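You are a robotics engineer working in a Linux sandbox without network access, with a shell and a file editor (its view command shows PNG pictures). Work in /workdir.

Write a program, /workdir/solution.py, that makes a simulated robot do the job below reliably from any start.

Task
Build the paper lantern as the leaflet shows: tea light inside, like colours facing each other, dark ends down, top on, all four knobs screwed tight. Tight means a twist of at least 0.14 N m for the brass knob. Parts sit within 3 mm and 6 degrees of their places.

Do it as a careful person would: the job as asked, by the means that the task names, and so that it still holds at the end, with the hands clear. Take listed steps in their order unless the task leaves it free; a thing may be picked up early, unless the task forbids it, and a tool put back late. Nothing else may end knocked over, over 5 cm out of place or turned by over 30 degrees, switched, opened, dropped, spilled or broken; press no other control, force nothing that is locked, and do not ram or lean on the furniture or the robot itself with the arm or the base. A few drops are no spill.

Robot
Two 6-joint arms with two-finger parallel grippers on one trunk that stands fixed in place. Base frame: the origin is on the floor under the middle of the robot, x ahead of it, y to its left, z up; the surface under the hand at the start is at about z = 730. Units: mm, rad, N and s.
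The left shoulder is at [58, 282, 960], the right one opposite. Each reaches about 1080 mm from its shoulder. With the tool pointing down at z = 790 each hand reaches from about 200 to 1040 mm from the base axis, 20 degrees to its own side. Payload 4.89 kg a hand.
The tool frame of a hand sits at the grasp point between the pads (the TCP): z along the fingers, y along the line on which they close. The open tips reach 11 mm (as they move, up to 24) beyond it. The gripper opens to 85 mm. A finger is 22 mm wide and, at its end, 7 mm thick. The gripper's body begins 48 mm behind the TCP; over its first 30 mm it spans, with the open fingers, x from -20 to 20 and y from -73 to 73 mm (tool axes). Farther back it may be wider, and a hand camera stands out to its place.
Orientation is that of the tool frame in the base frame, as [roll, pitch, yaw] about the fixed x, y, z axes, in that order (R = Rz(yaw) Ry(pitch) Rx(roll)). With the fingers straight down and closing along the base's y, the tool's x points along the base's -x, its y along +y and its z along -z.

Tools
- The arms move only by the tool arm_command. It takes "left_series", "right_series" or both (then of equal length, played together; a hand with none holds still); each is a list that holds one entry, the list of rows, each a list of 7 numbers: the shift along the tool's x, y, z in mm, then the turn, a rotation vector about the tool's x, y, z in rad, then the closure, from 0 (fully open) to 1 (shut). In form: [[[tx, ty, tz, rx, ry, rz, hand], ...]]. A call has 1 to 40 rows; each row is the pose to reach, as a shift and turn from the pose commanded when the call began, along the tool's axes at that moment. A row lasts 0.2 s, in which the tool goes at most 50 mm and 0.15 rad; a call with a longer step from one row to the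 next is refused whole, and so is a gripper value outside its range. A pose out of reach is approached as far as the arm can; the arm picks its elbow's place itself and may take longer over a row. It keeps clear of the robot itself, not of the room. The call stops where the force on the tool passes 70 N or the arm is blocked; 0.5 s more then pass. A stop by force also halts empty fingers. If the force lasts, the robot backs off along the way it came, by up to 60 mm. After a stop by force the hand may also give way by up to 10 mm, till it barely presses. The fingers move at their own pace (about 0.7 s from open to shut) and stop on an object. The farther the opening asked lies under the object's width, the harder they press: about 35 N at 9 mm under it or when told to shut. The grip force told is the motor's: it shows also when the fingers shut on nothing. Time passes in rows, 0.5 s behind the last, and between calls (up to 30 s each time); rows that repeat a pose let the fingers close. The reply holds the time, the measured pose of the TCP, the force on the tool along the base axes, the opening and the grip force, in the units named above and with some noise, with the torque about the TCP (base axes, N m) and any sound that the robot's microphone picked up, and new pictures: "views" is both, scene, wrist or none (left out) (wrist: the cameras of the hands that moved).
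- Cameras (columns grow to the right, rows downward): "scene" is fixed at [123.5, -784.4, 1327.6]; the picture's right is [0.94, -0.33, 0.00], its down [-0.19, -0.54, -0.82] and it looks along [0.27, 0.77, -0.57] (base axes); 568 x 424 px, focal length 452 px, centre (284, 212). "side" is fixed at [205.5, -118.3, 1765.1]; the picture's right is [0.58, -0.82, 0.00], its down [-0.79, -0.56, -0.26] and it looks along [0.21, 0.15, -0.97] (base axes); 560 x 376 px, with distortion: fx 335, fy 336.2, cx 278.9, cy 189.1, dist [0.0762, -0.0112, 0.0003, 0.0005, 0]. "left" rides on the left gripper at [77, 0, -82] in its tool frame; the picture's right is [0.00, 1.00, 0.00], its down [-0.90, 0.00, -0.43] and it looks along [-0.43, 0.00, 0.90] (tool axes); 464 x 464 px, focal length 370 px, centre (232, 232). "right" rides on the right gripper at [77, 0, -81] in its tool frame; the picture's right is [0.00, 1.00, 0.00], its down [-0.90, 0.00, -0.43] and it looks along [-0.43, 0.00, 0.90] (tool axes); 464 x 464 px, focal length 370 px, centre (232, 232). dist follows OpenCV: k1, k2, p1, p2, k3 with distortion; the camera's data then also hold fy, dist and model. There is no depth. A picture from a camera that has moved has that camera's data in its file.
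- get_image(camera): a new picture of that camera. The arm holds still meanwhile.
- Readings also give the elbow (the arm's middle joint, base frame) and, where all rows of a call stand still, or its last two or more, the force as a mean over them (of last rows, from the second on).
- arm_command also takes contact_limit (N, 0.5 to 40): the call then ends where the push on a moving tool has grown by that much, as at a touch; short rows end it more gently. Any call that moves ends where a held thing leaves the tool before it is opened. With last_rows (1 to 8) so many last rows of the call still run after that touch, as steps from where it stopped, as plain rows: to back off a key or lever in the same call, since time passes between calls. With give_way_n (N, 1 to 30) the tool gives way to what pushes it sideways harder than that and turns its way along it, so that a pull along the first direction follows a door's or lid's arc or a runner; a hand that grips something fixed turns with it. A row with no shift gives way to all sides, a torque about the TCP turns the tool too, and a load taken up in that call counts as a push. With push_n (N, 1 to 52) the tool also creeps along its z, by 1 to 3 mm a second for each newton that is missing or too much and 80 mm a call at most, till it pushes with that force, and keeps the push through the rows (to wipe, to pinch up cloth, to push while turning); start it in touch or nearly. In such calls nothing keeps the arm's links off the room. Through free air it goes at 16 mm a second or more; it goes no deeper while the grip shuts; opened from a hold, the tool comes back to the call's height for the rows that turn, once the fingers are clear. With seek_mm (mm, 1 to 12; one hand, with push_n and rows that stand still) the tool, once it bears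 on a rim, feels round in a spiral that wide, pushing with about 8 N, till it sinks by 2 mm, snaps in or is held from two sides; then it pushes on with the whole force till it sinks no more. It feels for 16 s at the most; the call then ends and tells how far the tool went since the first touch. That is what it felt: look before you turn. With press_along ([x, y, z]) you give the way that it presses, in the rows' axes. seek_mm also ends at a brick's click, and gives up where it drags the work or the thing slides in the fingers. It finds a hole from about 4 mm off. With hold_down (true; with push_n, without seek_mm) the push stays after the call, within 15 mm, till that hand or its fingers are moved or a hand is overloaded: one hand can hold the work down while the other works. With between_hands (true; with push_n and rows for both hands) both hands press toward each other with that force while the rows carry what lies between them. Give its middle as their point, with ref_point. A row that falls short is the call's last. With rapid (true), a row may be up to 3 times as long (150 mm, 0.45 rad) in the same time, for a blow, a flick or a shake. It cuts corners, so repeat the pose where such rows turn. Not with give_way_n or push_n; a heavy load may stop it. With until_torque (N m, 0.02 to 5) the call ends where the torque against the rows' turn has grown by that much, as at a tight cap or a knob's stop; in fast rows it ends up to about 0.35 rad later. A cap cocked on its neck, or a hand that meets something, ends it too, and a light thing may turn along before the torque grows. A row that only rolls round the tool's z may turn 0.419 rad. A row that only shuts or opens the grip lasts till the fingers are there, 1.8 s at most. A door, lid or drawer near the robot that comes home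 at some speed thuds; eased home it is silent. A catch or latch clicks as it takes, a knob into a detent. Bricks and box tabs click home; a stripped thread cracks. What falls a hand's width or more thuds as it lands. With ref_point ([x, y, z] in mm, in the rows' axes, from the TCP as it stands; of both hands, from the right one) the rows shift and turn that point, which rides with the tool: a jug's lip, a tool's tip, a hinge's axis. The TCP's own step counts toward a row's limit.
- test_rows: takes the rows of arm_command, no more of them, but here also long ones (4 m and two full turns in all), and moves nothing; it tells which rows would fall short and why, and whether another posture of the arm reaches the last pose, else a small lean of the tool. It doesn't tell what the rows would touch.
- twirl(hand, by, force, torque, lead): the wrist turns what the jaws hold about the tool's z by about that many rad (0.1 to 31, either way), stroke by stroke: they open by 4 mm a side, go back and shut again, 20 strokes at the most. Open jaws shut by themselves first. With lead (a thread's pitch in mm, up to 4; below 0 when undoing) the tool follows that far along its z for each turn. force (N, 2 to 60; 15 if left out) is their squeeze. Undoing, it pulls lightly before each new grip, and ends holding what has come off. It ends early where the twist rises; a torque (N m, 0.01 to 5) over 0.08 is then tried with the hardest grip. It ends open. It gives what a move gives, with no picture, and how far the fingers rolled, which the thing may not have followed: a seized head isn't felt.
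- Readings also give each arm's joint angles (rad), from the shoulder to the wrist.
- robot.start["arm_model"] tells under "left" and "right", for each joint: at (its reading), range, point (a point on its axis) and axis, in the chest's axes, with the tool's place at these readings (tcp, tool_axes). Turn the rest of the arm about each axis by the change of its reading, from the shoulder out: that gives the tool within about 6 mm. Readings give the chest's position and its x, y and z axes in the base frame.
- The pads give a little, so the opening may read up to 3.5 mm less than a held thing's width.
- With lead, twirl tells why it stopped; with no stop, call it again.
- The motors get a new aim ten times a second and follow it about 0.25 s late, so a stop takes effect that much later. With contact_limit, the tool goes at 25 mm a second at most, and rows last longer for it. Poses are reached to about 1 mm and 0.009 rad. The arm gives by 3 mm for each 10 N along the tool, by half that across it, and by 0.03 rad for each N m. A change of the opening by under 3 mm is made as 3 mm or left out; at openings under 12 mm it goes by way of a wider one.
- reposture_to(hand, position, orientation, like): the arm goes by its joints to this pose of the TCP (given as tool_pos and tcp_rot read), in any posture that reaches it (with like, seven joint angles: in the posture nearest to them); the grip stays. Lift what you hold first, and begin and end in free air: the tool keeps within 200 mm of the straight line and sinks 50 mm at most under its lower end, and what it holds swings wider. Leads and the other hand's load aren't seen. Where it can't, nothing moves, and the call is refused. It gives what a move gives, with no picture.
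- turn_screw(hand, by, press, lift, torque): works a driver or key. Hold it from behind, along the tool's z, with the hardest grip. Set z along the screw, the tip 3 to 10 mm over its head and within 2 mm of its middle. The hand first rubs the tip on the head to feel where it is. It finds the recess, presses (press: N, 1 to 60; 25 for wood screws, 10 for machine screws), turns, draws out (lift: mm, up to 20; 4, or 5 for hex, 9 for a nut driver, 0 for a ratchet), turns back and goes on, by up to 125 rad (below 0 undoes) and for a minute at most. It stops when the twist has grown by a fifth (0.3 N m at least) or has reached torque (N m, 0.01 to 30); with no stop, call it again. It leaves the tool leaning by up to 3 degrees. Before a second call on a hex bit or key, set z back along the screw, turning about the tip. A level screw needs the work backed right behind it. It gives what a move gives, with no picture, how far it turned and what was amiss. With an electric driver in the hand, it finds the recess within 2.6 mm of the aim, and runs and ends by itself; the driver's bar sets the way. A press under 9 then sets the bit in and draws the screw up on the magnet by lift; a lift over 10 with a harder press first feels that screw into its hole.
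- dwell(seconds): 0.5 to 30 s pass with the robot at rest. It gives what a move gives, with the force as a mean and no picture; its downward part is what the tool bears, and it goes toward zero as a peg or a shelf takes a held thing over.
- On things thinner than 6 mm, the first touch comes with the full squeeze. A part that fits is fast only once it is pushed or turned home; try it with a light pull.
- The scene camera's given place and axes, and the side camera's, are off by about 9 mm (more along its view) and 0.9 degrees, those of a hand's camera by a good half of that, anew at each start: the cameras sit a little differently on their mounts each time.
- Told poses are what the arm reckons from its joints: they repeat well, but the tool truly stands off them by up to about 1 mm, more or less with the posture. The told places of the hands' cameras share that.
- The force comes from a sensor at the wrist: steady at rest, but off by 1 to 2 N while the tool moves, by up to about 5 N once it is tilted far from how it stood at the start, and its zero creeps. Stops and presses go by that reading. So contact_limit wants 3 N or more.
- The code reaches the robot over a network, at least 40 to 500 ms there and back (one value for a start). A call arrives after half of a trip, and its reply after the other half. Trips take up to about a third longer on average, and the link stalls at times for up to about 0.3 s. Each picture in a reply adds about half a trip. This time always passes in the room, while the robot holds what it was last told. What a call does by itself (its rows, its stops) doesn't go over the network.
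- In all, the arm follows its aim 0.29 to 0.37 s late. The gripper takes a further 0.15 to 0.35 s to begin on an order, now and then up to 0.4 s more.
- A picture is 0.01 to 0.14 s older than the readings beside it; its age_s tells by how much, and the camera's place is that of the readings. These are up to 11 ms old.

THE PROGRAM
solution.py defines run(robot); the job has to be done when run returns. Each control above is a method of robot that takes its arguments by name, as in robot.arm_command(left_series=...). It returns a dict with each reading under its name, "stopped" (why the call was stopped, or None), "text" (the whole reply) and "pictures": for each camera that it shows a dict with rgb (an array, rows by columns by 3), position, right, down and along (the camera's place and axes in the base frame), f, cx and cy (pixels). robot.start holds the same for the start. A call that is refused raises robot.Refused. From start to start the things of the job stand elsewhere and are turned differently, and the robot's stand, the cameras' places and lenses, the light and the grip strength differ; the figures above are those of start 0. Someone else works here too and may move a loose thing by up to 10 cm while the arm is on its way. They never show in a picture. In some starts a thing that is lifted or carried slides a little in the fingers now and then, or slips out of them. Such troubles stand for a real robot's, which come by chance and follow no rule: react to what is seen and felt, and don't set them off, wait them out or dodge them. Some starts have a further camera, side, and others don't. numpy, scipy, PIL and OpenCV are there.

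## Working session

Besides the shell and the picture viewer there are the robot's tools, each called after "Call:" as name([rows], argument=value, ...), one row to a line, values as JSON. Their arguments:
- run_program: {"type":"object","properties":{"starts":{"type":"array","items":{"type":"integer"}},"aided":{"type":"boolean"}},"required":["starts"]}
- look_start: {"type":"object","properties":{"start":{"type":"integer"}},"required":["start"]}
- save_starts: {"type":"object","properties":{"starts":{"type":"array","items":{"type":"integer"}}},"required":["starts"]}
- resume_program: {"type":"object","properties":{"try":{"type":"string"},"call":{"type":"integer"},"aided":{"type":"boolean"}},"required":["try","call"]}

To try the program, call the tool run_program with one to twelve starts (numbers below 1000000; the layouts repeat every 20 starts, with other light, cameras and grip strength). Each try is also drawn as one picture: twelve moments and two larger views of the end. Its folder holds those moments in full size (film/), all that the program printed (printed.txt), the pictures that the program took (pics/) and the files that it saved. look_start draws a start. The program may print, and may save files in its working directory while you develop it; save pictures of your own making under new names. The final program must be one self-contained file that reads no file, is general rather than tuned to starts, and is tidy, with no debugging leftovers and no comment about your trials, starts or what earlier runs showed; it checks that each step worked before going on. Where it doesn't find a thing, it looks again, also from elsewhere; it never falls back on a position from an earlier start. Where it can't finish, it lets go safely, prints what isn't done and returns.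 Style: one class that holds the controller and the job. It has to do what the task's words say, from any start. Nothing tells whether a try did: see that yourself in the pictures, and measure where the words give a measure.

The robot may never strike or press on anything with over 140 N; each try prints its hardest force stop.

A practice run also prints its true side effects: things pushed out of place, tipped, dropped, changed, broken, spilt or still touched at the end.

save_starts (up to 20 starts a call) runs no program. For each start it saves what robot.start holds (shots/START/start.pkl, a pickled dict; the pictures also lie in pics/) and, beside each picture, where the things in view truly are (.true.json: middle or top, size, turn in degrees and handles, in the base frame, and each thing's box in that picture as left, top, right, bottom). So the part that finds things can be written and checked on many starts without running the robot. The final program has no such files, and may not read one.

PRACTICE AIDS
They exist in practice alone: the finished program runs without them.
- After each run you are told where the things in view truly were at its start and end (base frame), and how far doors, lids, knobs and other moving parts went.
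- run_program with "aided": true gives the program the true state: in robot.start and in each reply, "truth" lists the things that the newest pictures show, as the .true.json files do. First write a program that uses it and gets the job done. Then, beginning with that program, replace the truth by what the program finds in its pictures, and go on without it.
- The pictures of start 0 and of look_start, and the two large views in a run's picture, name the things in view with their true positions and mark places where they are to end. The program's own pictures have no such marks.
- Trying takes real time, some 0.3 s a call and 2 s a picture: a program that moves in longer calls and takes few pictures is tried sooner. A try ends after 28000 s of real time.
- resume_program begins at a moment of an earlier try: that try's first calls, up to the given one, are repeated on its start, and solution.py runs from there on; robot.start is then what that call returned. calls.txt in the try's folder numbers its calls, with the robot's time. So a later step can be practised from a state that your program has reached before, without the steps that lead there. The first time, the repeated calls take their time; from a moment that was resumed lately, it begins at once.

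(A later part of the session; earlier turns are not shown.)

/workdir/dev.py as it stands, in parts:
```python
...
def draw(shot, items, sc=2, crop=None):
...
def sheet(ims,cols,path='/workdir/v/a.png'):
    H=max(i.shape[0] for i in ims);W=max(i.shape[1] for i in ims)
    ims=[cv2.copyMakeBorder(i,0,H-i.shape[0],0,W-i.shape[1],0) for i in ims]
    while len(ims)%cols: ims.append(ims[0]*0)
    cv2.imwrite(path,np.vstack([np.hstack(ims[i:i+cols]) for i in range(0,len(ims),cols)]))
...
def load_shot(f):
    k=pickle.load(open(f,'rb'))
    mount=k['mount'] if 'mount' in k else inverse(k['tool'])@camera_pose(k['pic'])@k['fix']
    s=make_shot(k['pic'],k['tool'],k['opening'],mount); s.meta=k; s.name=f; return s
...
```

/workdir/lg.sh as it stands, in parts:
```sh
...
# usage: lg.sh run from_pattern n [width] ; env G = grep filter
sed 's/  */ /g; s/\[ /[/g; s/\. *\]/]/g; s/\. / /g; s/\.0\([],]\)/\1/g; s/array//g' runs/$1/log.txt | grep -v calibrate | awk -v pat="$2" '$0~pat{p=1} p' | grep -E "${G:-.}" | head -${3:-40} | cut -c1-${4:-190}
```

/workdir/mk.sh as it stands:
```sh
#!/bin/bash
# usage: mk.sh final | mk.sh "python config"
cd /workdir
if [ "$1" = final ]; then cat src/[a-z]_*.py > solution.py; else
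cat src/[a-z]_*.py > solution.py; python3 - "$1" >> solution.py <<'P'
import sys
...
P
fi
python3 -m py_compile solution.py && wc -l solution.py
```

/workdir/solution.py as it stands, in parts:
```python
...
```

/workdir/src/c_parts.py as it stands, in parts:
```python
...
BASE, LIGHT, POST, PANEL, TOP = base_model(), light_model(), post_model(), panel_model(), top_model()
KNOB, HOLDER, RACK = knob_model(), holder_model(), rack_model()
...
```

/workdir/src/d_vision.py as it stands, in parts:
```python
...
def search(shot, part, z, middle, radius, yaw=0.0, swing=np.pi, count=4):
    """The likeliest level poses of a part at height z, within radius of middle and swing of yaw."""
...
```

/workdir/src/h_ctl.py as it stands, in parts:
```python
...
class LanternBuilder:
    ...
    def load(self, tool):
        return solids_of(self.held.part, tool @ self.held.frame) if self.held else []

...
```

```bash
cd /workdir && python3 - <<'EOF'
from dev import *
cs=pickle.load(open('cases.pkl','rb')); H={i:f for i,f,s in pickle.load(open('hunted.pkl','rb'))}
ims=[]
for i in (61,70,17,18):
    sh=[load_shot(f) for f in cs[i][1]]; P=TOP if cs[i][0]=='top' else KNOB
    print(i,sh[0].meta['lost'],[(x['centre'],x['tilt']) for x in sh[0].meta['truth'] if cs[i][0] in x['name']])
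    ims+=[cv2.resize(draw(s,[(P,H[i])],1),(320,320)) for s in sh[:2]]
sheet(ims,4)
EOF
```

```text
61 [359.  107.7 939.6] [([571.0, 207.0, 753.0], 148)]
70 [455.1 -31.3 940.9] [([571.0, -5.0, 753.0], 0)]
17 [ 498.3 -292.1  935.5] [([536.0, -335.0, 748.0], 86), ([638.0, -359.0, 741.0], 0), ([352.0, -455.0, 741.0], 0), ([419.0, -513.0, 741.0], 0)]
18 [ 489.9 -330.5  934.7] [([541.0, -335.0, 748.0], 86), ([519.0, -334.0, 750.0], 158), ([352.0, -455.0, 741.0], 0), ([419.0, -513.0, 741.0], 0)]
```

View /workdir/v/a.png

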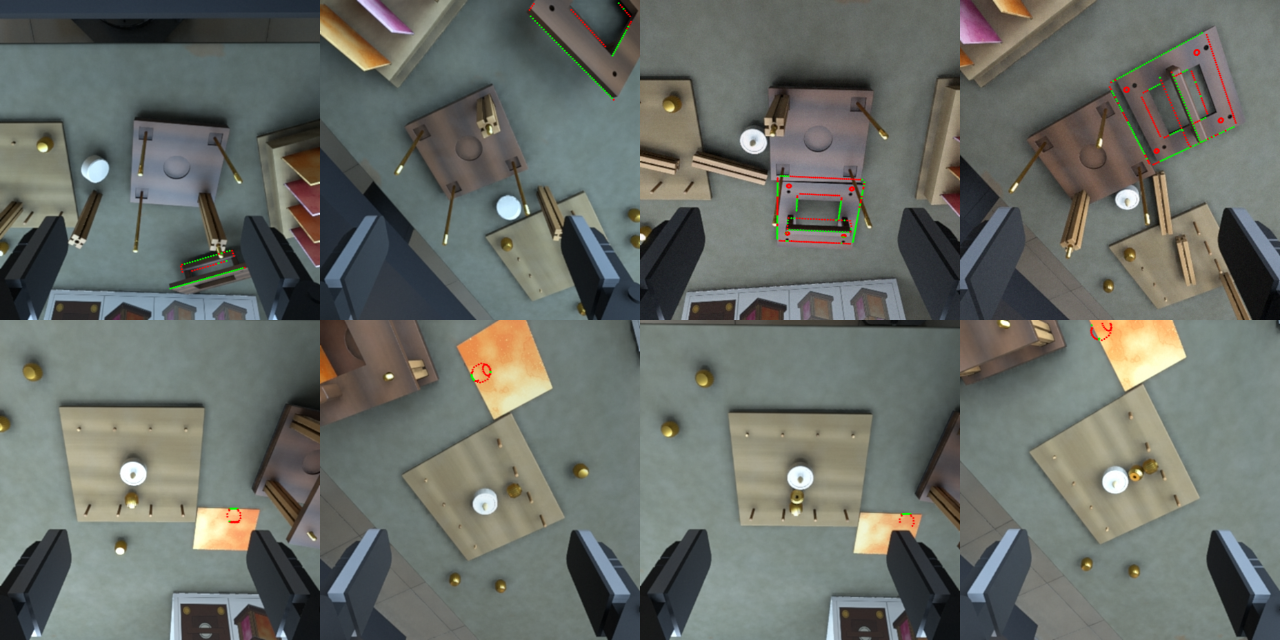

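```bash
cd /workdir && ./mk.sh "DROP={'panel':1.0}; SKIP=('tea light','knob','top'); MAXDROP=3"; cat > sm.sh <<'EOF'
#!/bin/bash
# usage: sm.sh runprefix : one-line digest of recoveries
for d in runs/$1_*; do echo "== $d $(tail -1 $d/printed.txt | cut -c1-70)"; python3 - $d <<'P'
import sys,re
out=[]
for l in open(sys.argv[1]+'/log.txt'):
    w=l.split()
    if not w: continue
    if w[0]=='DROP': out.append('\n DROP '+w[1])
    elif w[0]=='HUNT':
        m=re.search(r't(\d+) y',l); out.append(f"H{w[3]}"+(f"t{m.group(1)}" if m else ''))
    elif w[0]=='SLIDE': out.append('S' if w[1]=='True' else 's')
    elif w[0] in('TIPPED','PUSHED'): out.append(w[0])
    elif w[0]=='TIP': out.append('TIP')
    elif w[0]=='SHIFTED': out.append('G')
    elif w[0]=='SETDOWN': pass
    elif w[0]=='pick': out.append('p' if w[-1]=='True' else 'P')
    elif w[0]=='moved': out.append('['+' '.join(re.sub(r"[^\w .-]|array",'',' '.join(w[1:])).split())+']')
    elif w[0]=='TROUBLE' and 'forced' not in l: out.append('!'+' '.join(w[2:6])+'!')
    elif w[0]=='seat' and w[1]!='None' and float(w[1])<=2.5: out.append('ok')
print(re.sub(r'(s )+','s ',re.sub(r'(p ok )+','p ok ',' '.join(out)+' '))[:1500])
P
done
EOF
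chmod +x sm.sh
```

```text
2053 solution.py
```

Call:
run_program(starts=[9,10,13,14,15], aided=true)

```text
start 9: the program ran to its end; ended at 1338 s after 1015 calls; force stops 0; side effects: none; picture: runs/037_start9/film.png
truly, at the start (base frame, mm): lantern base middle [422.0, 15.0, 802.0], turned -101.0 degrees; battery tea light middle [437.0, -230.0, 756.0], turned -90.0 degrees; grooved post middle [502.0, -155.0, 793.0], turned -90.0 degrees; grooved post middle [502.0, -205.0, 793.0], turned -90.0 degrees; grooved post middle [502.0, -255.0, 793.0], turned -90.0 degrees; grooved post middle [502.0, -305.0, 793.0], turned -90.0 degrees; orange paper panel middle [373.0, 228.0, 790.0], turned -81.0 degrees; pink paper panel middle [418.0, 235.0, 790.0], turned -81.0 degrees; orange paper panel middle [462.0, 242.0, 790.0], turned -81.0 degrees; pink paper panel middle [507.0, 249.0, 790.0], turned -81.0 degrees; lantern top middle [589.0, 68.0, 753.0], turned -90.0 degrees; brass knob middle [375.0, -155.0, 749.0], turned -90.0 degrees; brass knob middle [586.0, -224.0, 741.0], turned -22.0 degrees; brass knob middle [534.0, -314.0, 749.0], turned -90.0 degrees; brass knob middle [287.0, -215.0, 741.0], turned -20.0 degrees; post holder middle [440.0, -230.0, 749.0], turned -90.0 degrees
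truly, at the end (base frame, mm): lantern base middle [424.0, 13.0, 802.0], turned -103.0 degrees; battery tea light middle [437.0, -230.0, 756.0], turned -90.0 degrees; grooved post middle [483.0, 50.0, 802.0], turned 168.0 degrees; grooved post middle [462.0, -47.0, 802.0], turned 168.0 degrees; grooved post middle [385.0, 73.0, 802.0], turned 168.0 degrees; grooved post middle [363.0, -25.0, 802.0], turned -103.0 degrees; orange paper panel middle [496.0, 129.0, 749.0], turned -35.0 degrees; pink paper panel middle [418.0, 237.0, 790.0], turned -81.0 degrees; orange paper panel middle [462.0, 244.0, 790.0], turned -81.0 degrees; pink paper panel middle [506.0, 251.0, 790.0], turned -81.0 degrees; lantern top middle [589.0, 68.0, 753.0], turned -90.0 degrees; brass knob middle [375.0, -155.0, 749.0], turned -90.0 degrees; brass knob middle [586.0, -224.0, 741.0], turned -22.0 degrees; brass knob middle [534.0, -314.0, 749.0], turned -90.0 degrees; brass knob middle [287.0, -215.0, 741.0], turned -20.0 degrees; orange t-shirt middle [651.0, 603.0, 766.0], its own corners (two of the hem, then the upper outer ends) [[655.0, 524.0, 735.0], [647.0, 596.0, 735.0], [749.0, 652.0, 735.0], [574.0, 548.0, 735.0]], the middle of its top edge [674.0, 687.0, 739.0], 21% lying open
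the panel slipped out of the fingers; trying again
there is no way to take the panel; trying again
there is no way to take the panel; trying again
there is no way to take the panel; trying again
there is no way to take the panel; trying again
there is no way to take the panel; trying again
there is no way to take the panel; trying again
there is no way to take the panel; trying again
there is no way to take the panel; trying again
there is no way to take the panel; giving up
Not done: panel, panel, panel, panel

start 10: the program ran to its end; ended at 2859 s after 1404 calls; force stops 0; side effects: none; picture: runs/037_start10/film.png
truly, at the start (base frame, mm): lantern base middle [482.0, -7.0, 802.0], turned -91.0 degrees; battery tea light middle [487.0, -280.0, 756.0], turned -90.0 degrees; grooved post middle [552.0, -205.0, 793.0], turned -90.0 degrees; grooved post middle [552.0, -255.0, 793.0], turned -90.0 degrees; grooved post middle [552.0, -305.0, 793.0], turned -90.0 degrees; grooved post middle [552.0, -355.0, 793.0], turned -90.0 degrees; orange paper panel middle [419.0, 205.0, 790.0], turned -106.0 degrees; pink paper panel middle [462.0, 192.0, 790.0], turned -106.0 degrees; orange paper panel middle [505.0, 180.0, 790.0], turned -106.0 degrees; pink paper panel middle [549.0, 167.0, 790.0], turned -106.0 degrees; lantern top middle [642.0, 10.0, 753.0], turned -92.0 degrees; brass knob middle [425.0, -205.0, 749.0], turned -90.0 degrees; brass knob middle [403.0, -432.0, 741.0], turned -106.0 degrees; brass knob middle [348.0, -295.0, 741.0], turned -121.0 degrees; brass knob middle [703.0, -251.0, 741.0], turned -177.0 degrees; panel holder middle [484.0, 186.0, 748.0], turned -106.0 degrees
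truly, at the end (base frame, mm): lantern base middle [482.0, -7.0, 802.0], turned -91.0 degrees; battery tea light middle [487.0, -280.0, 756.0], turned -90.0 degrees; grooved post middle [534.0, 41.0, 802.0], turned 179.0 degrees; grooved post middle [531.0, -58.0, 802.0], turned -1.0 degrees; grooved post middle [433.0, 44.0, 802.0], turned -1.0 degrees; grooved post middle [431.0, -57.0, 802.0], turned -92.0 degrees; orange paper panel middle [544.0, 265.0, 751.0], turned 163.0 degrees; pink paper panel middle [464.0, 194.0, 790.0], turned -107.0 degrees; orange paper panel middle [532.0, -8.0, 804.0], turned 88.0 degrees; pink paper panel middle [483.0, 43.0, 804.0], turned 179.0 degrees; lantern top middle [642.0, 10.0, 753.0], turned -92.0 degrees; brass knob middle [425.0, -205.0, 749.0], turned -90.0 degrees; brass knob middle [403.0, -432.0, 741.0], turned -106.0 degrees; brass knob middle [348.0, -295.0, 741.0], turned -121.0 degrees; brass knob middle [703.0, -251.0, 741.0], turned -177.0 degrees; post holder middle [490.0, -280.0, 749.0], turned -90.0 degrees
the panel slipped out of the fingers; trying again
the panel slipped out of the fingers; trying again
the panel slipped out of the fingers; trying again
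the panel slipped out of the fingers; trying again
the panel couldn't be stood up; trying again
the panel couldn't be stood up; trying again
the fingers met something on the way to the panel; trying again
the fingers met something on the way to the panel; trying again
solution.py:406: RuntimeWarning: divide by zero encountered in divide
  reach = 1 - 0.3 / length(rays)
the fingers met something on the way to the panel; trying again
the fingers met something on the way to the panel; trying again
the fingers met something on the way to the panel; trying again
the fingers met something on the way to the panel; giving up
Not done: panel, panel

start 13: the program ran to its end; ended at 4079 s after 2130 calls; force stops 3, the hardest at 70 N; side effects: none; picture: runs/037_start13/film.png
truly, at the start (base frame, mm): lantern base middle [573.0, 49.0, 802.0], turned -97.0 degrees; battery tea light middle [587.0, -180.0, 756.0], turned -90.0 degrees; grooved post middle [652.0, -105.0, 793.0], turned -90.0 degrees; grooved post middle [652.0, -155.0, 793.0], turned -90.0 degrees; grooved post middle [652.0, -205.0, 793.0], turned -90.0 degrees; grooved post middle [652.0, -255.0, 793.0], turned -90.0 degrees; orange paper panel middle [527.0, 300.0, 790.0], turned -94.0 degrees; pink paper panel middle [572.0, 297.0, 790.0], turned -94.0 degrees; orange paper panel middle [616.0, 294.0, 790.0], turned -94.0 degrees; pink paper panel middle [661.0, 291.0, 790.0], turned -94.0 degrees; lantern top middle [756.0, 102.0, 753.0], turned -92.0 degrees; brass knob middle [525.0, -105.0, 749.0], turned -90.0 degrees; brass knob middle [442.0, -265.0, 741.0], turned 167.0 degrees; brass knob middle [456.0, -180.0, 741.0], turned -62.0 degrees; brass knob middle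 [562.0, -243.0, 749.0], turned -172.0 degrees; panel holder middle [594.0, 296.0, 748.0], turned -94.0 degrees
truly, at the end (base frame, mm): lantern base middle [585.0, 46.0, 802.0], turned -83.0 degrees; battery tea light middle [587.0, -180.0, 756.0], turned -90.0 degrees; grooved post middle [628.0, 102.0, 807.0], turned -158.0 degrees; grooved post middle [641.0, 2.0, 802.0], turned 6.0 degrees; grooved post middle [529.0, 89.0, 802.0], turned -174.0 degrees; grooved post middle [541.0, -10.0, 802.0], turned -82.0 degrees; orange paper panel middle [534.0, 39.0, 806.0], turned -83.0 degrees; pink paper panel middle [575.0, 37.0, 753.0], turned 52.0 degrees; orange paper panel middle [651.0, 52.0, 804.0], turned -105.0 degrees; pink paper panel middle [579.0, 94.0, 806.0], turned 6.0 degrees; lantern top middle [756.0, 102.0, 753.0], turned -92.0 degrees; brass knob middle [525.0, -105.0, 749.0], turned -90.0 degrees; brass knob middle [442.0, -265.0, 741.0], turned 167.0 degrees; brass knob middle [456.0, -180.0, 741.0], turned -62.0 degrees; brass knob middle [562.0, -243.0, 749.0], turned -172.0 degrees; panel holder middle [683.0, 294.0, 748.0], turned -86.0 degrees
the post slipped out of the fingers; trying again
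the panel slipped out of the fingers; trying again
the panel couldn't be stood up; trying again
the panel couldn't be stood up; trying again
the panel slipped out of the fingers; trying again
the fingers didn't close on the panel; trying again
solution.py:406: RuntimeWarning: divide by zero encountered in divide
  reach = 1 - 0.3 / length(rays)
the arm was stopped on its way; trying again
the arm was stopped on its way; trying again
the arm was stopped on its way; trying again
the panel doesn't go in; trying again
the panel isn't down on its seat; trying again
the panel doesn't go in; trying again
the fingers didn't close on the panel; trying again
there is no way to take the panel; trying again
the arm was stopped on its way; trying again
the arm was stopped on its way; trying again
the arm was stopped on its way; trying again
the arm was stopped on its way; trying again
the arm was stopped on its way; trying again
the arm was stopped on its way; trying again
the arm was stopped on its way; trying again
the arm was stopped on its way; trying again
there is no way to take the panel; giving up
Not done: panel

start 14: the program ran to its end; ended at 2940 s after 1298 calls; force stops 3, the hardest at 73 N; side effects: none; picture: runs/037_start14/film.png
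truly, at the start (base frame, mm): lantern base middle [476.0, 81.0, 802.0], turned -70.0 degrees; battery tea light middle [481.0, -174.0, 756.0], turned -93.0 degrees; grooved post middle [549.0, -103.0, 793.0], turned -93.0 degrees; grooved post middle [547.0, -153.0, 793.0], turned -93.0 degrees; grooved post middle [544.0, -203.0, 793.0], turned -93.0 degrees; grooved post middle [542.0, -253.0, 793.0], turned -93.0 degrees; orange paper panel middle [422.0, 323.0, 790.0], turned -94.0 degrees; pink paper panel middle [467.0, 320.0, 790.0], turned -94.0 degrees; orange paper panel middle [512.0, 316.0, 790.0], turned -94.0 degrees; pink paper panel middle [557.0, 313.0, 790.0], turned -94.0 degrees; lantern top middle [670.0, 104.0, 753.0], turned -75.0 degrees; brass knob middle [422.0, -96.0, 749.0], turned -93.0 degrees; brass knob middle [653.0, -182.0, 741.0], turned -158.0 degrees; brass knob middle [623.0, -266.0, 741.0], turned 53.0 degrees; brass knob middle [423.0, -321.0, 741.0], turned -106.0 degrees; post holder middle [484.0, -174.0, 749.0], turned -93.0 degrees
truly, at the end (base frame, mm): lantern base middle [499.0, 88.0, 802.0], turned -67.0 degrees; battery tea light middle [481.0, -174.0, 756.0], turned -93.0 degrees; grooved post middle [525.0, 153.0, 802.0], turned -157.0 degrees; grooved post middle [564.0, 61.0, 802.0], turned -158.0 degrees; grooved post middle [433.0, 115.0, 802.0], turned -157.0 degrees; grooved post middle [472.0, 23.0, 802.0], turned -67.0 degrees; orange paper panel middle [452.0, 69.0, 804.0], turned -67.0 degrees; pink paper panel middle [479.0, 134.0, 804.0], turned 22.0 degrees; orange paper panel middle [544.0, 107.0, 804.0], turned 113.0 degrees; pink paper panel middle [518.0, 42.0, 804.0], turned -158.0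 degrees; lantern top middle [670.0, 104.0, 753.0], turned -75.0 degrees; brass knob middle [423.0, -96.0, 749.0], turned -93.0 degrees; brass knob middle [653.0, -182.0, 741.0], turned -158.0 degrees; brass knob middle [623.0, -266.0, 741.0], turned 53.0 degrees; brass knob middle [423.0, -321.0, 741.0], turned -106.0 degrees; panel holder middle [489.0, 318.0, 748.0], turned -94.0 degrees
the panel slipped out of the fingers; trying again
the panel slipped out of the fingers; trying again
the panel couldn't be stood up; trying again
the panel slipped out of the fingers; trying again
the fingers didn't close on the panel; trying again
the fingers didn't close on the panel; trying again
the fingers didn't close on the panel; trying again
The lantern is built.

start 15: the program ran to its end; ended at 958 s after 414 calls; force stops 0; side effects: none; picture: runs/037_start15/film.png
truly, at the start (base frame, mm): lantern base middle [414.0, 61.0, 802.0], turned -96.0 degrees; battery tea light middle [437.0, -180.0, 756.0], turned -90.0 degrees; grooved post middle [502.0, -105.0, 793.0], turned -90.0 degrees; grooved post middle [502.0, -155.0, 793.0], turned -90.0 degrees; grooved post middle [502.0, -205.0, 793.0], turned -90.0 degrees; grooved post middle [502.0, -255.0, 793.0], turned -90.0 degrees; orange paper panel middle [375.0, 308.0, 790.0], turned -85.0 degrees; pink paper panel middle [420.0, 312.0, 790.0], turned -85.0 degrees; orange paper panel middle [464.0, 316.0, 790.0], turned -85.0 degrees; pink paper panel middle [509.0, 320.0, 790.0], turned -85.0 degrees; lantern top middle [590.0, 124.0, 753.0], turned -80.0 degrees; brass knob middle [375.0, -105.0, 749.0], turned -90.0 degrees; brass knob middle [281.0, -166.0, 741.0], turned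 122.0 degrees; brass knob middle [379.0, -279.0, 749.0], turned -146.0 degrees; brass knob middle [278.0, -313.0, 741.0], turned 125.0 degrees; panel holder middle [442.0, 314.0, 748.0], turned -85.0 degrees
truly, at the end (base frame, mm): lantern base middle [414.0, 61.0, 802.0], turned -96.0 degrees; battery tea light middle [437.0, -180.0, 756.0], turned -90.0 degrees; grooved post middle [470.0, 105.0, 802.0], turned -6.0 degrees; grooved post middle [459.0, 6.0, 802.0], turned -6.0 degrees; grooved post middle [370.0, 116.0, 802.0], turned -6.0 degrees; grooved post middle [359.0, 17.0, 802.0], turned -95.0 degrees; orange paper panel middle [464.0, 56.0, 804.0], turned -96.0 degrees; pink paper panel middle [420.0, 111.0, 804.0], turned 174.0 degrees; orange paper panel middle [364.0, 68.0, 804.0], turned -96.0 degrees; pink paper panel middle [409.0, 12.0, 804.0], turned -6.0 degrees; lantern top middle [590.0, 124.0, 753.0], turned -80.0 degrees; brass knob middle [375.0, -105.0, 749.0], turned -90.0 degrees; brass knob middle [281.0, -166.0, 741.0], turned 122.0 degrees; brass knob middle [379.0, -279.0, 749.0], turned -146.0 degrees; brass knob middle [278.0, -313.0, 741.0], turned 125.0 degrees; panel holder middle [442.0, 314.0, 748.0], turned -85.0 degrees
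the panel slipped out of the fingers; trying again
the panel slipped out of the fingers; trying again
the panel slipped out of the fingers; trying again
The lantern is built.
```

```bash
cd /workdir && ./sm.sh 037
```

```text
== runs/037_start10 Not done: panel, panel
p ok p 
 DROP panel H0.92t30 P G ok p 
 DROP panel ok p 
 DROP panel H0.91t1 P G !panel slipped out of! 
 DROP panel H0.80t65 S H0.83t65 S H0.81t65 S H0.83t65 S H0.83t65 S H0.84t65 S H0.85t65 S H0.82t65 S H0.87t65 S H0.87t65 S H0.87t65 S H0.88t65 S H0.86t65 S H0.88t65 S !panel couldn't be stood! H0.87t65 S H0.85t65 S H0.88t65 S H0.89t65 S H0.84t65 S H0.86t65 S H0.80t65 S H0.89t65 S H0.86t65 S H0.83t65 S H0.88t65 S H0.84t65 S H0.85t65 S H0.86t65 S !panel couldn't be stood! H0.88t65 S H0.85t65 S H0.87t65 S H0.00t65 [top -151.7 -288.7 1.7 panel rack 6.6 -464. 15.7] H0.76t65 P !fingers met something on! H0.75t65 P !fingers met something on! H0.83t66 P !fingers met something on! H0.85t66 P !fingers met something on! H0.84t67 P !fingers met something on! H0.83t67 P !fingers met something on! 
== runs/037_start13 Not done: panel
p ok p !post slipped out of! 
 DROP post H0.97t0 p ok p 
 DROP panel H0.91t77 S H0.91t77 S H0.94t77 S H0.90t77 S H0.88t77 S H0.87t76 S H0.86t76 S H0.91t77 S H0.91t77 S H0.86t77 S H0.91t77 S H0.87t77 S H0.94t77 S H0.94t77 S !panel couldn't be stood! H0.92t77 S H0.88t77 S H0.88t77 S H0.89t77 S H0.87t77 S H0.88t77 S H0.88t78 S H0.89t78 S H0.86t78 S H0.92t79 S H0.83t79 S H0.87t79 S H0.90t79 S H0.93t90 S !panel couldn't be stood! H0.95t90 S H0.97t90 TIP TIPPED G G ok p 
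 DROP panel H0.92t62 P !fingers didn't close on! H0.93t90 S H0.96t90 S H0.97t90 S [top -149.8 -264.2 -1.9] H0.00t90 [top -15.7 -17.7 -87.1 panel rack -4.9 -475.3 -61.6] H0.76t90 S H0.87t90 S [post holder 4.4 4.6 0.6 top 4.4 4.6 0.6 panel rack 4.4 4.6 -179.4] H0.89t90 S H0.94t90 S H0.89t90 S H0.96t90 TIP !arm was stopped on! H0.92t90 TIP !arm was stopped on! H0.92t90 TIP !arm was stopped on! H0.98t90 S [post holder -6. 0.8 0.0 top -6. 0.8 0.0 panel rack -6. 0.8 0.0] H0.96t90 S H0.95t90 TIP TIPPED G G G !panel doesn't go in! G !panel isn't down on! [lantern -2.1 2.7 1.8] H0.44t2 H0.39t2 p !panel doesn't go in! G ok p !fingers didn't close on! [panel rack -93.1 -468.6 85.6] H0.57t0 H0.40t0 p ok [post holder -3.6 -0.9 0.0 top -3.6 -0.9 0.0 panel rack -97. -470. 85.6] H0.88t90 s !is no way to! !arm was stopped on! !arm was stopped on! !arm was stopped on! !arm was stopped on! !arm was stopped on! !arm was stopped on! !arm was stopped on! !arm was stopped on! H0.94t90 s !is no way to! 
== runs/037_start14 The lantern is built.
p ok p 
 DROP panel H0.79t0 P G ok p 
 DROP panel [post holder 3.3 4.4 0.5] H0.83t80 S H0.97t80 S H0.89t80 S H0.91t80 S H0.93t80 S H0.89t80 S H0.89t80 S H0.95t79 S H0.90t79 S H0.89t79 S H0.93t79 S H0.86t79 S [post holder -5.6 1. 0.3] H0.91t79 S [post holder 5.7 -0.3 -0.3] H0.86t79 S !panel couldn't be stood! [top 2.5 0.4 0.1] H0.83t79 S H0.91t90 S [post holder -1.2 -2.4 -0.6] H0.96t90 S [post holder 0.1 -2.2 0.6 top -2.4 -0.5 -0.4 panel rack -22. -4. -0.1] H0.87t90 S [top 2.1 0.4 0.1 panel rack 17.1 -0.1 1.0] H0.98t90 TIP PUSHED [panel rack 3.4 1. -1.9] H0.96t90 TIP PUSHED H0.83t90 TIP TIPPED G G G ok p 
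 DROP panel H0.91t90 S [top -2.2 -1.1 -0.0 panel rack -2.9 -5. 0.5] H0.97t90 S [top 2.5 1. -0.1] H0.98t90 S H0.94t90 S H0.97t90 TIP !fingers didn't close on! H0.94t90 TIP !fingers didn't close on! H0.86t90 TIP !fingers didn't close on! H0.92t90 S H0.96t90 S H0.87t90 TIP TIPPED G G ok p ok 
== runs/037_start15 The lantern is built.
p ok p 
 DROP panel H0.95t31 P G ok p 
 DROP panel H0.88t0 P G ok p 
 DROP panel H0.92t1 P G ok p ok 
== runs/037_start9 Not done: panel, panel, panel, panel
p ok p 
 DROP panel H0.88t75 s !is no way to! H0.79t75 S H0.87t76 s !is no way to! [post holder -0.2 10.2 -0.3] H0.91t76 S H0.87t76 s !is no way to! H0.91t76 S H0.91t75 s !is no way to! [post holder -0.4 -6.5 -0.3] H0.91t75 S H0.92t76 s !is no way to! [post holder 0.7 -1.9 0.5] H0.91t76 S H0.88t75 s !is no way to! H0.90t75 S H0.91t76 S H0.89t76 s !is no way to! [post holder 1.4 6.7 0.3] H0.91t76 S H0.88t76 s !is no way to! H0.92t76 S H0.89t76 s !is no way to! 
```

```bash
cd /workdir && ls && wc -l src/*.py && cat mk.sh && ls runs | tail -8
```

```text
__pycache__
cases.pkl
dev.py
devtail.py
ed.py
ex1.py
ex10.py
ex2.py
ex3.py
ex4.py
ex5.py
ex6.py
ex6base.py
ex7.py
ex8.py
ex9.py
fix6.pkl
g1.py
g10.py
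g11.py
g12.py
g13.py
g14.py
g15.py
g16.py
g2.py
g3.py
g4.py
g5.py
g6.py
g7.py
g8.py
g9.py
h1.py
h2.py
h3.py
h4.py
h5.py
h6.py
h7.py
h8.py
hunted.pkl
knobsets.pkl
lg.sh
lib.py
mk.sh
mont.py
old1
old2
old3
old4
old5
pics
runs
shots
sm.sh
solution.py
src
start0
t1.py
t10.py
t2.py
t3.py
t4.py
t5.py
t6.py
t7.py
t8.py
t9.py
v
x0.py
x1.py
x2.py
x3.py
   22 src/a_head.py
  132 src/b_geom.py
  202 src/c_parts.py
  274 src/d_vision.py
  126 src/e_things.py
  171 src/f_hunt.py
  176 src/g_plan.py
  818 src/h_ctl.py
 1921 total
#!/bin/bash
# usage: mk.sh final | mk.sh "python config"
cd /workdir
if [ "$1" = final ]; then cat src/[a-z]_*.py > solution.py; else
cat src/[a-z]_*.py > solution.py; python3 - "$1" >> solution.py <<'P'
import sys
print(open('/workdir/devtail.py').read().replace('#CONFIG','DROP={}; SKIP=(); DATASET=False; SEED=0; MAXDROP=9; AGAIN=0\n'+sys.argv[1]))
P
fi
python3 -m py_compile solution.py && wc -l solution.py
034_start9
035_start9
036_start9
037_start10
037_start13
037_start14
037_start15
037_start9
```

```bash
cd /workdir && cat src/a_head.py src/b_geom.py src/c_parts.py
```

```text
"""Builds the paper lantern: tea light, posts, panels, top and knobs, in the leaflet's order.

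Units are mm, rad and N. Poses are 4x4 matrices. Parts are found by fitting their edges in the
pictures of the hand cameras, whose mounts are calibrated at the start of each run.
"""
from collections import Counter
from contextlib import suppress
from itertools import islice, product, takewhile
from types import SimpleNamespace

import cv2
import numpy as np
from scipy import fft, sparse
from scipy.optimize import least_squares
from scipy.sparse.csgraph import dijkstra
from scipy.spatial.transform import Rotation


class Record(SimpleNamespace):
    """Named values; two records are equal only if they are the same one."""
    __eq__, __ne__, __hash__ = object.__eq__, object.__ne__, object.__hash__


# ---------------------------------------------------------------------------------------- poses

def pose(position=(0, 0, 0), turn=(0, 0, 0)):
    """Pose from a position and a rotation vector."""
    result = np.eye(4)
    result[:3, :3] = cv2.Rodrigues(np.array(turn, float))[0]
    result[:3, 3] = position
    return result


def shift(x=0.0, y=0.0, z=0.0):
    return pose((x, y, z))


def spin(x=0.0, y=0.0, z=0.0):
    return pose(turn=(x, y, z))


def upright(x, y, z, yaw=0.0):
    return pose((x, y, z), (0, 0, yaw))


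def at_height(frame, z):
    return shift(z=z - frame[2, 3]) @ frame


def inverse(frame):
    result = np.eye(4)
    result[:3, :3] = frame[:3, :3].T
    result[:3, 3] = -frame[:3, :3].T @ frame[:3, 3]
    return result


def apply(frame, points):
    return np.asarray(points, float) @ frame[:3, :3].T + frame[:3, 3]


def turn_of(frame):
    return Rotation.from_matrix(frame[:3, :3]).as_rotvec()


def yaw_of(frame):
    return np.arctan2(frame[1, 0], frame[0, 0])


def wrap(angle, period=2 * np.pi):
    return (angle + period / 2) % period - period / 2


def length(vector):
    return np.linalg.norm(vector, axis=-1)


def unit(vector):
    return vector / (length(vector)[..., None] + 1e-12)


# --------------------------------------------------------------------------------- edge models

def path(corners, step=3.0, trim=1.0):
    """Points along a polyline, as rows of position and direction."""
    corners = np.array(corners, float)
    rows = []
    for a, b in zip(corners[:-1], corners[1:]):
        span = length(b - a)
        count = max(1, round((span - 2 * trim) / step))
        along = trim + (np.arange(count) + 0.5) * (span - 2 * trim) / count
        way = (b - a) / span
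        rows.append(np.hstack([a + along[:, None] * way, np.tile(way, (count, 1))]))
    return np.vstack(rows)


def rectangle(half_x, half_y, z, at=(0, 0), **spacing):
    signs = [(1, 1), (-1, 1), (-1, -1), (1, -1), (1, 1)]
    return path([(at[0] + i * half_x, at[1] + j * half_y, z) for i, j in signs], **spacing)


def circle(radius, z, at=(0, 0), count=16):
    angle = np.arange(count) * 2 * np.pi / count
    cos, sin = np.cos(angle), np.sin(angle)
    return np.column_stack([at[0] + radius * cos, at[1] + radius * sin, z + 0 * cos, -sin, cos, 0 * cos])


def lathe(profile, at=(0, 0)):
    """Surface points of a convex turned shape, from its (radius, height) profile."""
    return np.vstack([circle(radius, z, at, 36)[:, :3] for radius, z in profile])


def block(half_x, half_y, low, high, at=(0, 0)):
    return np.array([[at[0] - half_x, at[1] - half_y, low], [at[0] + half_x, at[1] + half_y, high]], float)


def model(edges=(), hulls=(), blocks=(), marks=None, period=np.pi / 2, **handling):
    """A shape: its sharp edges, convex pieces seen by their outline, blocks that fill it, the level
    edges by which it is searched for, and the turn after which it looks the same (0 if round)."""
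    edges = np.vstack([np.zeros((0, 6)), *edges])
    return Record(edges=edges, hulls=list(hulls), solids=[(np.eye(4), np.array(blocks))], period=period,
                  marks=edges if marks is None else np.vstack(marks), **handling)


def solids_of(part, frame):
    return [(frame @ place, blocks) for place, blocks in part.solids]


def assembly(pieces, period=np.pi / 2):
    """One shape from several, each given with its pose in the whole."""
    def carried(lines, place):
        return np.hstack([apply(place, lines[:, :3]), lines[:, 3:] @ place[:3, :3].T])

    whole = model([carried(part.edges, place) for part, place in pieces],
                  [apply(place, hull) for part, place in pieces for hull in part.hulls],
                  marks=[carried(part.marks, place) for part, place in pieces], period=period)
    whole.solids = [solid for part, place in pieces for solid in solids_of(part, place)]
    return whole


def skin(solids, step):
    """Points all over the solids, about step apart."""
    points = []
    for frame, blocks in solids:
        for low, high in blocks:
            ranges = [np.linspace(a, b, int(np.ceil((b - a) / step)) + 1) for a, b in zip(low, high)]
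            grid = np.stack(np.meshgrid(*ranges), -1).reshape(-1, 3)
            points.append(apply(frame, grid[np.any((grid == low) | (grid == high), axis=1)]))
    return np.vstack(points)


def gap(frame, blocks, points):
    """The least distance from the points to the blocks."""
    local = apply(inverse(frame), points)[:, None]
    return length(np.maximum(np.maximum(blocks[:, 0] - local, local - blocks[:, 1]), 0)).min(initial=np.inf)


# --------------------------------------------------------------------------------------- parts
# A part's frame has its origin in the middle of its foot and z up. A part that is handled also has:
# width (between the fingers, along its y), waist (the height at which the fingers aim), grip (the
# TCP's height when it is taken from above), height, and peek (where it is held, from its seat and
# with y outward, so that the camera sees both it and the seat).

TABLE_HEIGHT = 730.0
CORNERS = [(50, 50), (50, -50), (-50, 50), (-50, -50)]
BASE_HEIGHT, SOCKET_FLOOR, ROD_HEIGHT = 22.0, 17.0, 144.5
POST_HEIGHT, PANEL_HEIGHT, PLATE_HEIGHT, HANDLE_HEIGHT = 110.0, 104.0, 8.0, 46.0
LIGHT_HEIGHT, KNOB_HEIGHT, BOARD_HEIGHT, RACK_HEIGHT = 17.0, 21.5, 8.0, 36.0
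WALL_HEIGHT = SOCKET_FLOOR + POST_HEIGHT
RACK_SLOTS = [shift(0, y, BOARD_HEIGHT) for y in (-67.5, -22.5, 22.5, 67.5)]
PANEL_SPANS = (PANEL_HEIGHT, 88.0)
THREAD_PITCH = 0.8


def base_model():
    face = [rectangle(68, 68, BASE_HEIGHT, trim=3), circle(20, BASE_HEIGHT, count=32),
            *(rectangle(9.8, 9.8, BASE_HEIGHT, at, step=4, trim=1.5) for at in CORNERS)]
    rod = [(2.3, BASE_HEIGHT), (2.3, ROD_HEIGHT - 15), (2.5, ROD_HEIGHT - 1.3), (1.2, ROD_HEIGHT)]
    blocks = [block(68, 68, 0, SOCKET_FLOOR), *(block(1.5, 1.5, SOCKET_FLOOR, ROD_HEIGHT - 1, at) for at in CORNERS)]
    return model(face, [lathe(rod, at) for at in CORNERS], blocks, name="base")


def light_model():
    blocks = [*(block(*half, 0, LIGHT_HEIGHT) for half in ((17, 8), (13, 13), (8, 17))), block(3, 3, 0, 35)]
    return model([circle(19, LIGHT_HEIGHT, count=48)], [lathe([(19, 0), (19, LIGHT_HEIGHT)])], blocks,
                 period=0, shade=0.8,
                 name="tea light", width=38.0, grip=30.0, waist=11.0, height=LIGHT_HEIGHT, peek=(0, 0, 170))


def post_model():
    quarter = [(8.8, 1.75), (8.8, 8.8), (1.75, 8.8), (1.75, 4.9), (-1.75, 4.9)]
    ring = np.vstack([apply(spin(z=k * np.pi / 2), [(x, y, 0) for x, y in quarter]) for k in range(4)])
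    ring = np.vstack([ring, ring[:1]])
    head = [path(ring + (0, 0, POST_HEIGHT), 1.5, 0.7), circle(3.25, POST_HEIGHT)]
    sides = [path([(x, y, 0), (x, y, POST_HEIGHT)], 6, 2) for x, y, _ in ring[:-1] if max(abs(x), abs(y)) > 8]
    blocks = [block(4.9, 4.9, 0, POST_HEIGHT),
              *(block(3.52, 3.52, 0, POST_HEIGHT, 0.1055 * np.array(at)) for at in CORNERS)]
    return model([*head, *sides, path(ring, 1.5, 0.7)], blocks=blocks, marks=head,
                 name="post", width=17.6, grip=100.0, waist=90.0, height=POST_HEIGHT, peek=(0, 0, 160))


def panel_model():
    head = [path([(-44, y, PANEL_HEIGHT), (44, y, PANEL_HEIGHT)], 2.5) for y in (-1.15, 1.15)]
    rest = [path([(-44, y, PANEL_HEIGHT), (-44, y, 0), (44, y, 0), (44, y, PANEL_HEIGHT)], 4) for y in (-1.15, 1.15)]
    ends = [path([(x, -1, z), (x, 1, z)], 0.3, 0.4) for x in (-44, 44) for z in (0, PANEL_HEIGHT)]
    return model([*head, *rest, *ends], blocks=[block(44, 1.15, 0, PANEL_HEIGHT)], marks=head, period=np.pi,
                 name="panel", width=2.3, grip=94.0, waist=85.0, height=PANEL_HEIGHT, peek=(0, 27, 145))


def top_model():
    face = [rectangle(68, 68, PLATE_HEIGHT, trim=3), rectangle(36, 36, PLATE_HEIGHT, trim=3),
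            *(circle(3.05, PLATE_HEIGHT, at) for at in CORNERS)]
    ring = circle(1, 0, count=24)[:, :2]
    bar = [(x, y, HANDLE_HEIGHT - 7 + z) for x in (-49, 49) for y, z in 4.6 * np.sign(ring.round(6)) + 2.4 * ring]
    blocks = [block(51, 6, HANDLE_HEIGHT - 13, HANDLE_HEIGHT - 1),
              *(block(7, 7, PLATE_HEIGHT, HANDLE_HEIGHT - 13, (x, 0)) for x in (-43, 43)),
              *(block(16, 68, 0, PLATE_HEIGHT, (x, 0)) for x in (-52, 52)),
              *(block(68, 16, 0, PLATE_HEIGHT, (0, y)) for y in (-52, 52))]
    return model(face, [np.array(bar)], blocks, [*face, rectangle(51, 7, HANDLE_HEIGHT - 4, trim=3)], np.pi,
                 name="top", width=14.0, grip=44.0, waist=38.0, height=HANDLE_HEIGHT, peek=(30, 0, 40))


def knob_model():
    collar, body = lathe([(7, 0), (7, 3.2)]), lathe([(7.6, 3), (10.6, 6), (10.6, 15.5), (6.9, KNOB_HEIGHT)])
    ribs = [(9.2, 4.6, -0.8), *((10.6, z, 0) for z in np.arange(7.5, 15, 1.5)), (9.8, 16.8, 0.55), (8.6, 18.7, 0.55)]
    flutes = [spin(z=turn) @ shift(radius, 0, z) @ spin(y=-slope)
              for turn in np.arange(60) * np.pi / 30 for radius, z, slope in ribs]
    return model([circle(6.8, KNOB_HEIGHT, count=20), circle(6.8, 0, count=20)], [collar, body],
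                 [block(7.2, 7.2, 4, 17), block(4.8, 4.8, 0, KNOB_HEIGHT)], period=0,
                 flutes=np.array(flutes), resting_tilts=(1.03, 1.53, 2.13), shade=0.6,
                 name="knob", width=21.0, grip=28.0, waist=11.0, height=KNOB_HEIGHT, peek=(25, 0, 44))


def holder_model():
    pegs = [block(2, 2, 0, top, (x, y)) for x in (-75, -25, 25, 75) for y, top in ((62, 38), (-65, 14))]
    return model([rectangle(99.6, 94.8, BOARD_HEIGHT, trim=3)], blocks=[block(99.6, 94.8, 0, BOARD_HEIGHT), *pegs],
                 period=np.pi, name="post holder", height=BOARD_HEIGHT)


def rack_model():
    faces = [rectangle(64.8, 95, BOARD_HEIGHT, trim=3), rectangle(55, 85, RACK_HEIGHT, trim=3)]
    return model(faces, blocks=[block(64.8, 95, 0, BOARD_HEIGHT), block(55, 85, 0, RACK_HEIGHT)],
                 period=np.pi, name="panel rack")


BASE, LIGHT, POST, PANEL, TOP = base_model(), light_model(), post_model(), panel_model(), top_model()
KNOB, HOLDER, RACK = knob_model(), holder_model(), rack_model()
FULL_RACK = assembly([(RACK, shift()), *((PANEL, slot) for slot in RACK_SLOTS)], np.pi)


def loose(part, frame, colour=None, fallen=False):
    return Record(part=part, frame=frame, colour=colour, fallen=fallen)


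def middle_of(part, frame):
    return apply(frame, (0, 0, part.height / 2))


def head_of(part):
    """The part as far as it shows from above."""
    return Record(**{**vars(part), "edges": part.marks})


def turned_over(part, frame):
    return frame @ shift(z=part.height) @ spin(y=np.pi)


def stands(frame):
    return frame[2, 2] > 0.99


def panel_edges(frame):
    """Frames in the middles of a panel's head, one side, foot and other side, with z pointing outward."""
    return [frame @ shift(z=PANEL_HEIGHT / 2) @ spin(y=k * np.pi / 2) @ shift(z=PANEL_SPANS[k % 2] / 2) for k in range(4)]


def leaflet():
    """The steps in their order: which hand brings which part to which seat in the base's frame."""
    def step(hand, part, seat, colour=None):
        return Record(hand=hand, part=part, seat=seat, colour=colour, begun=False)

    sides = [(-1, "orange"), (0, "pink"), (1, "orange"), (2, "pink")]
    return [step("right", LIGHT, shift(z=SOCKET_FLOOR)),
            *(step("right", POST, shift(*at, SOCKET_FLOOR)) for at in CORNERS),
            *(step("left", PANEL, spin(z=k * np.pi / 2) @ shift(0, 50, BASE_HEIGHT), colour) for k, colour in sides),
            step("left", TOP, upright(0, 0, WALL_HEIGHT, np.pi / 2)),
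            *(step("right", KNOB, shift(*at, WALL_HEIGHT + PLATE_HEIGHT)) for at in CORNERS)]


# ------------------------------------------------------------------------------------ the hand

HANDS = ("left", "right")
FULL_OPENING = 85.0
FINGER_HALF_WIDTH = 11.0
CAMERA_PLACE = np.array([77.0, 0.0, -82.0])
CAMERA_LEAN = 0.445
STAND = np.array([block(3, 560, 720, 800, (160, 0))])


def hand_down(x, y, z, yaw=0.0, lean=0.0):
    """A tool pose with the fingers down. At yaw 0 the camera is on the robot's side; a positive
    lean tips the wrist away from the camera's side."""
    return upright(x, y, z, yaw) @ spin(y=np.pi + lean)


def hand_yaw(tool):
    return np.arctan2(-tool[0, 1], tool[1, 1])


def halfway(first, second):
    """The tool pose between two others that turns the wrist the way that it can."""
    tilts = [turn_of(inverse(hand_down(0, 0, 0, hand_yaw(tool))) @ tool) for tool in (first, second)]
    level = hand_down(*(first[:3, 3] + second[:3, 3]) / 2, (hand_yaw(first) + hand_yaw(second)) / 2)
    return level @ pose(turn=np.mean(tilts, axis=0))


def viewpoint(target, distance, yaw=0.0, lean=CAMERA_LEAN):
    """The tool pose from which the camera has target in the middle of its picture, this far away."""
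    along = np.array([-np.sin(CAMERA_LEAN), 0, np.cos(CAMERA_LEAN)])
    return hand_down(*target, yaw, lean) @ shift(*-(CAMERA_PLACE + distance * along))


def tip_depth(opening):
    """How far the finger tips reach beyond the TCP."""
    return np.sqrt(57.0 ** 2 - (opening / 2 - 6.3) ** 2) - 33.0


def finger_blocks(opening):
    tip = tip_depth(opening)
    return np.array([block(half_x, half_y, low, high, (0, side * (opening / 2 + half_y - 0.5)))
                     for side in (-1, 1)
                     for half_x, half_y, low, high in ((12, 4.5, tip - 39, tip + 1), (10, 8, tip - 39, tip - 5),
                                                       (19, 16, -90, tip - 37))])


def hand_blocks(opening):
    """Fingers, body, camera with its bracket, and wrist."""
    return np.array([*finger_blocks(opening), block(20, 65, -105, -48), block(48, 40, -200, -85, (-9, 0)),
                     block(50, 15, -115, -72, (52, 0)), block(70, 70, -330, -200)])


def bite_room(tool, width, depth):
    """How far the finger tips may reach past a point that lies depth above a floor."""
    slant = np.abs(tool[2, :3])
    return (depth - 1.5 - FINGER_HALF_WIDTH * slant[0] - (width / 2 + 16) * slant[1]) / slant[2]


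def setback(part, bite):
    """The shift from a part's waist to the TCP, so that the finger tips reach at most bite past the waist."""
    return shift(z=-max(part.grip - part.waist, tip_depth(part.width) - bite))


def clearance(tool, opening, points):
    """The least distance, up to 15 mm, from the hand to the points."""
    local = apply(inverse(tool), points)
    near = np.all((local > (-85, -90, -345)) & (local < (117, 90, 40)), axis=1)
    return min(gap(shift(), hand_blocks(opening), local[near]), 15.0)
```

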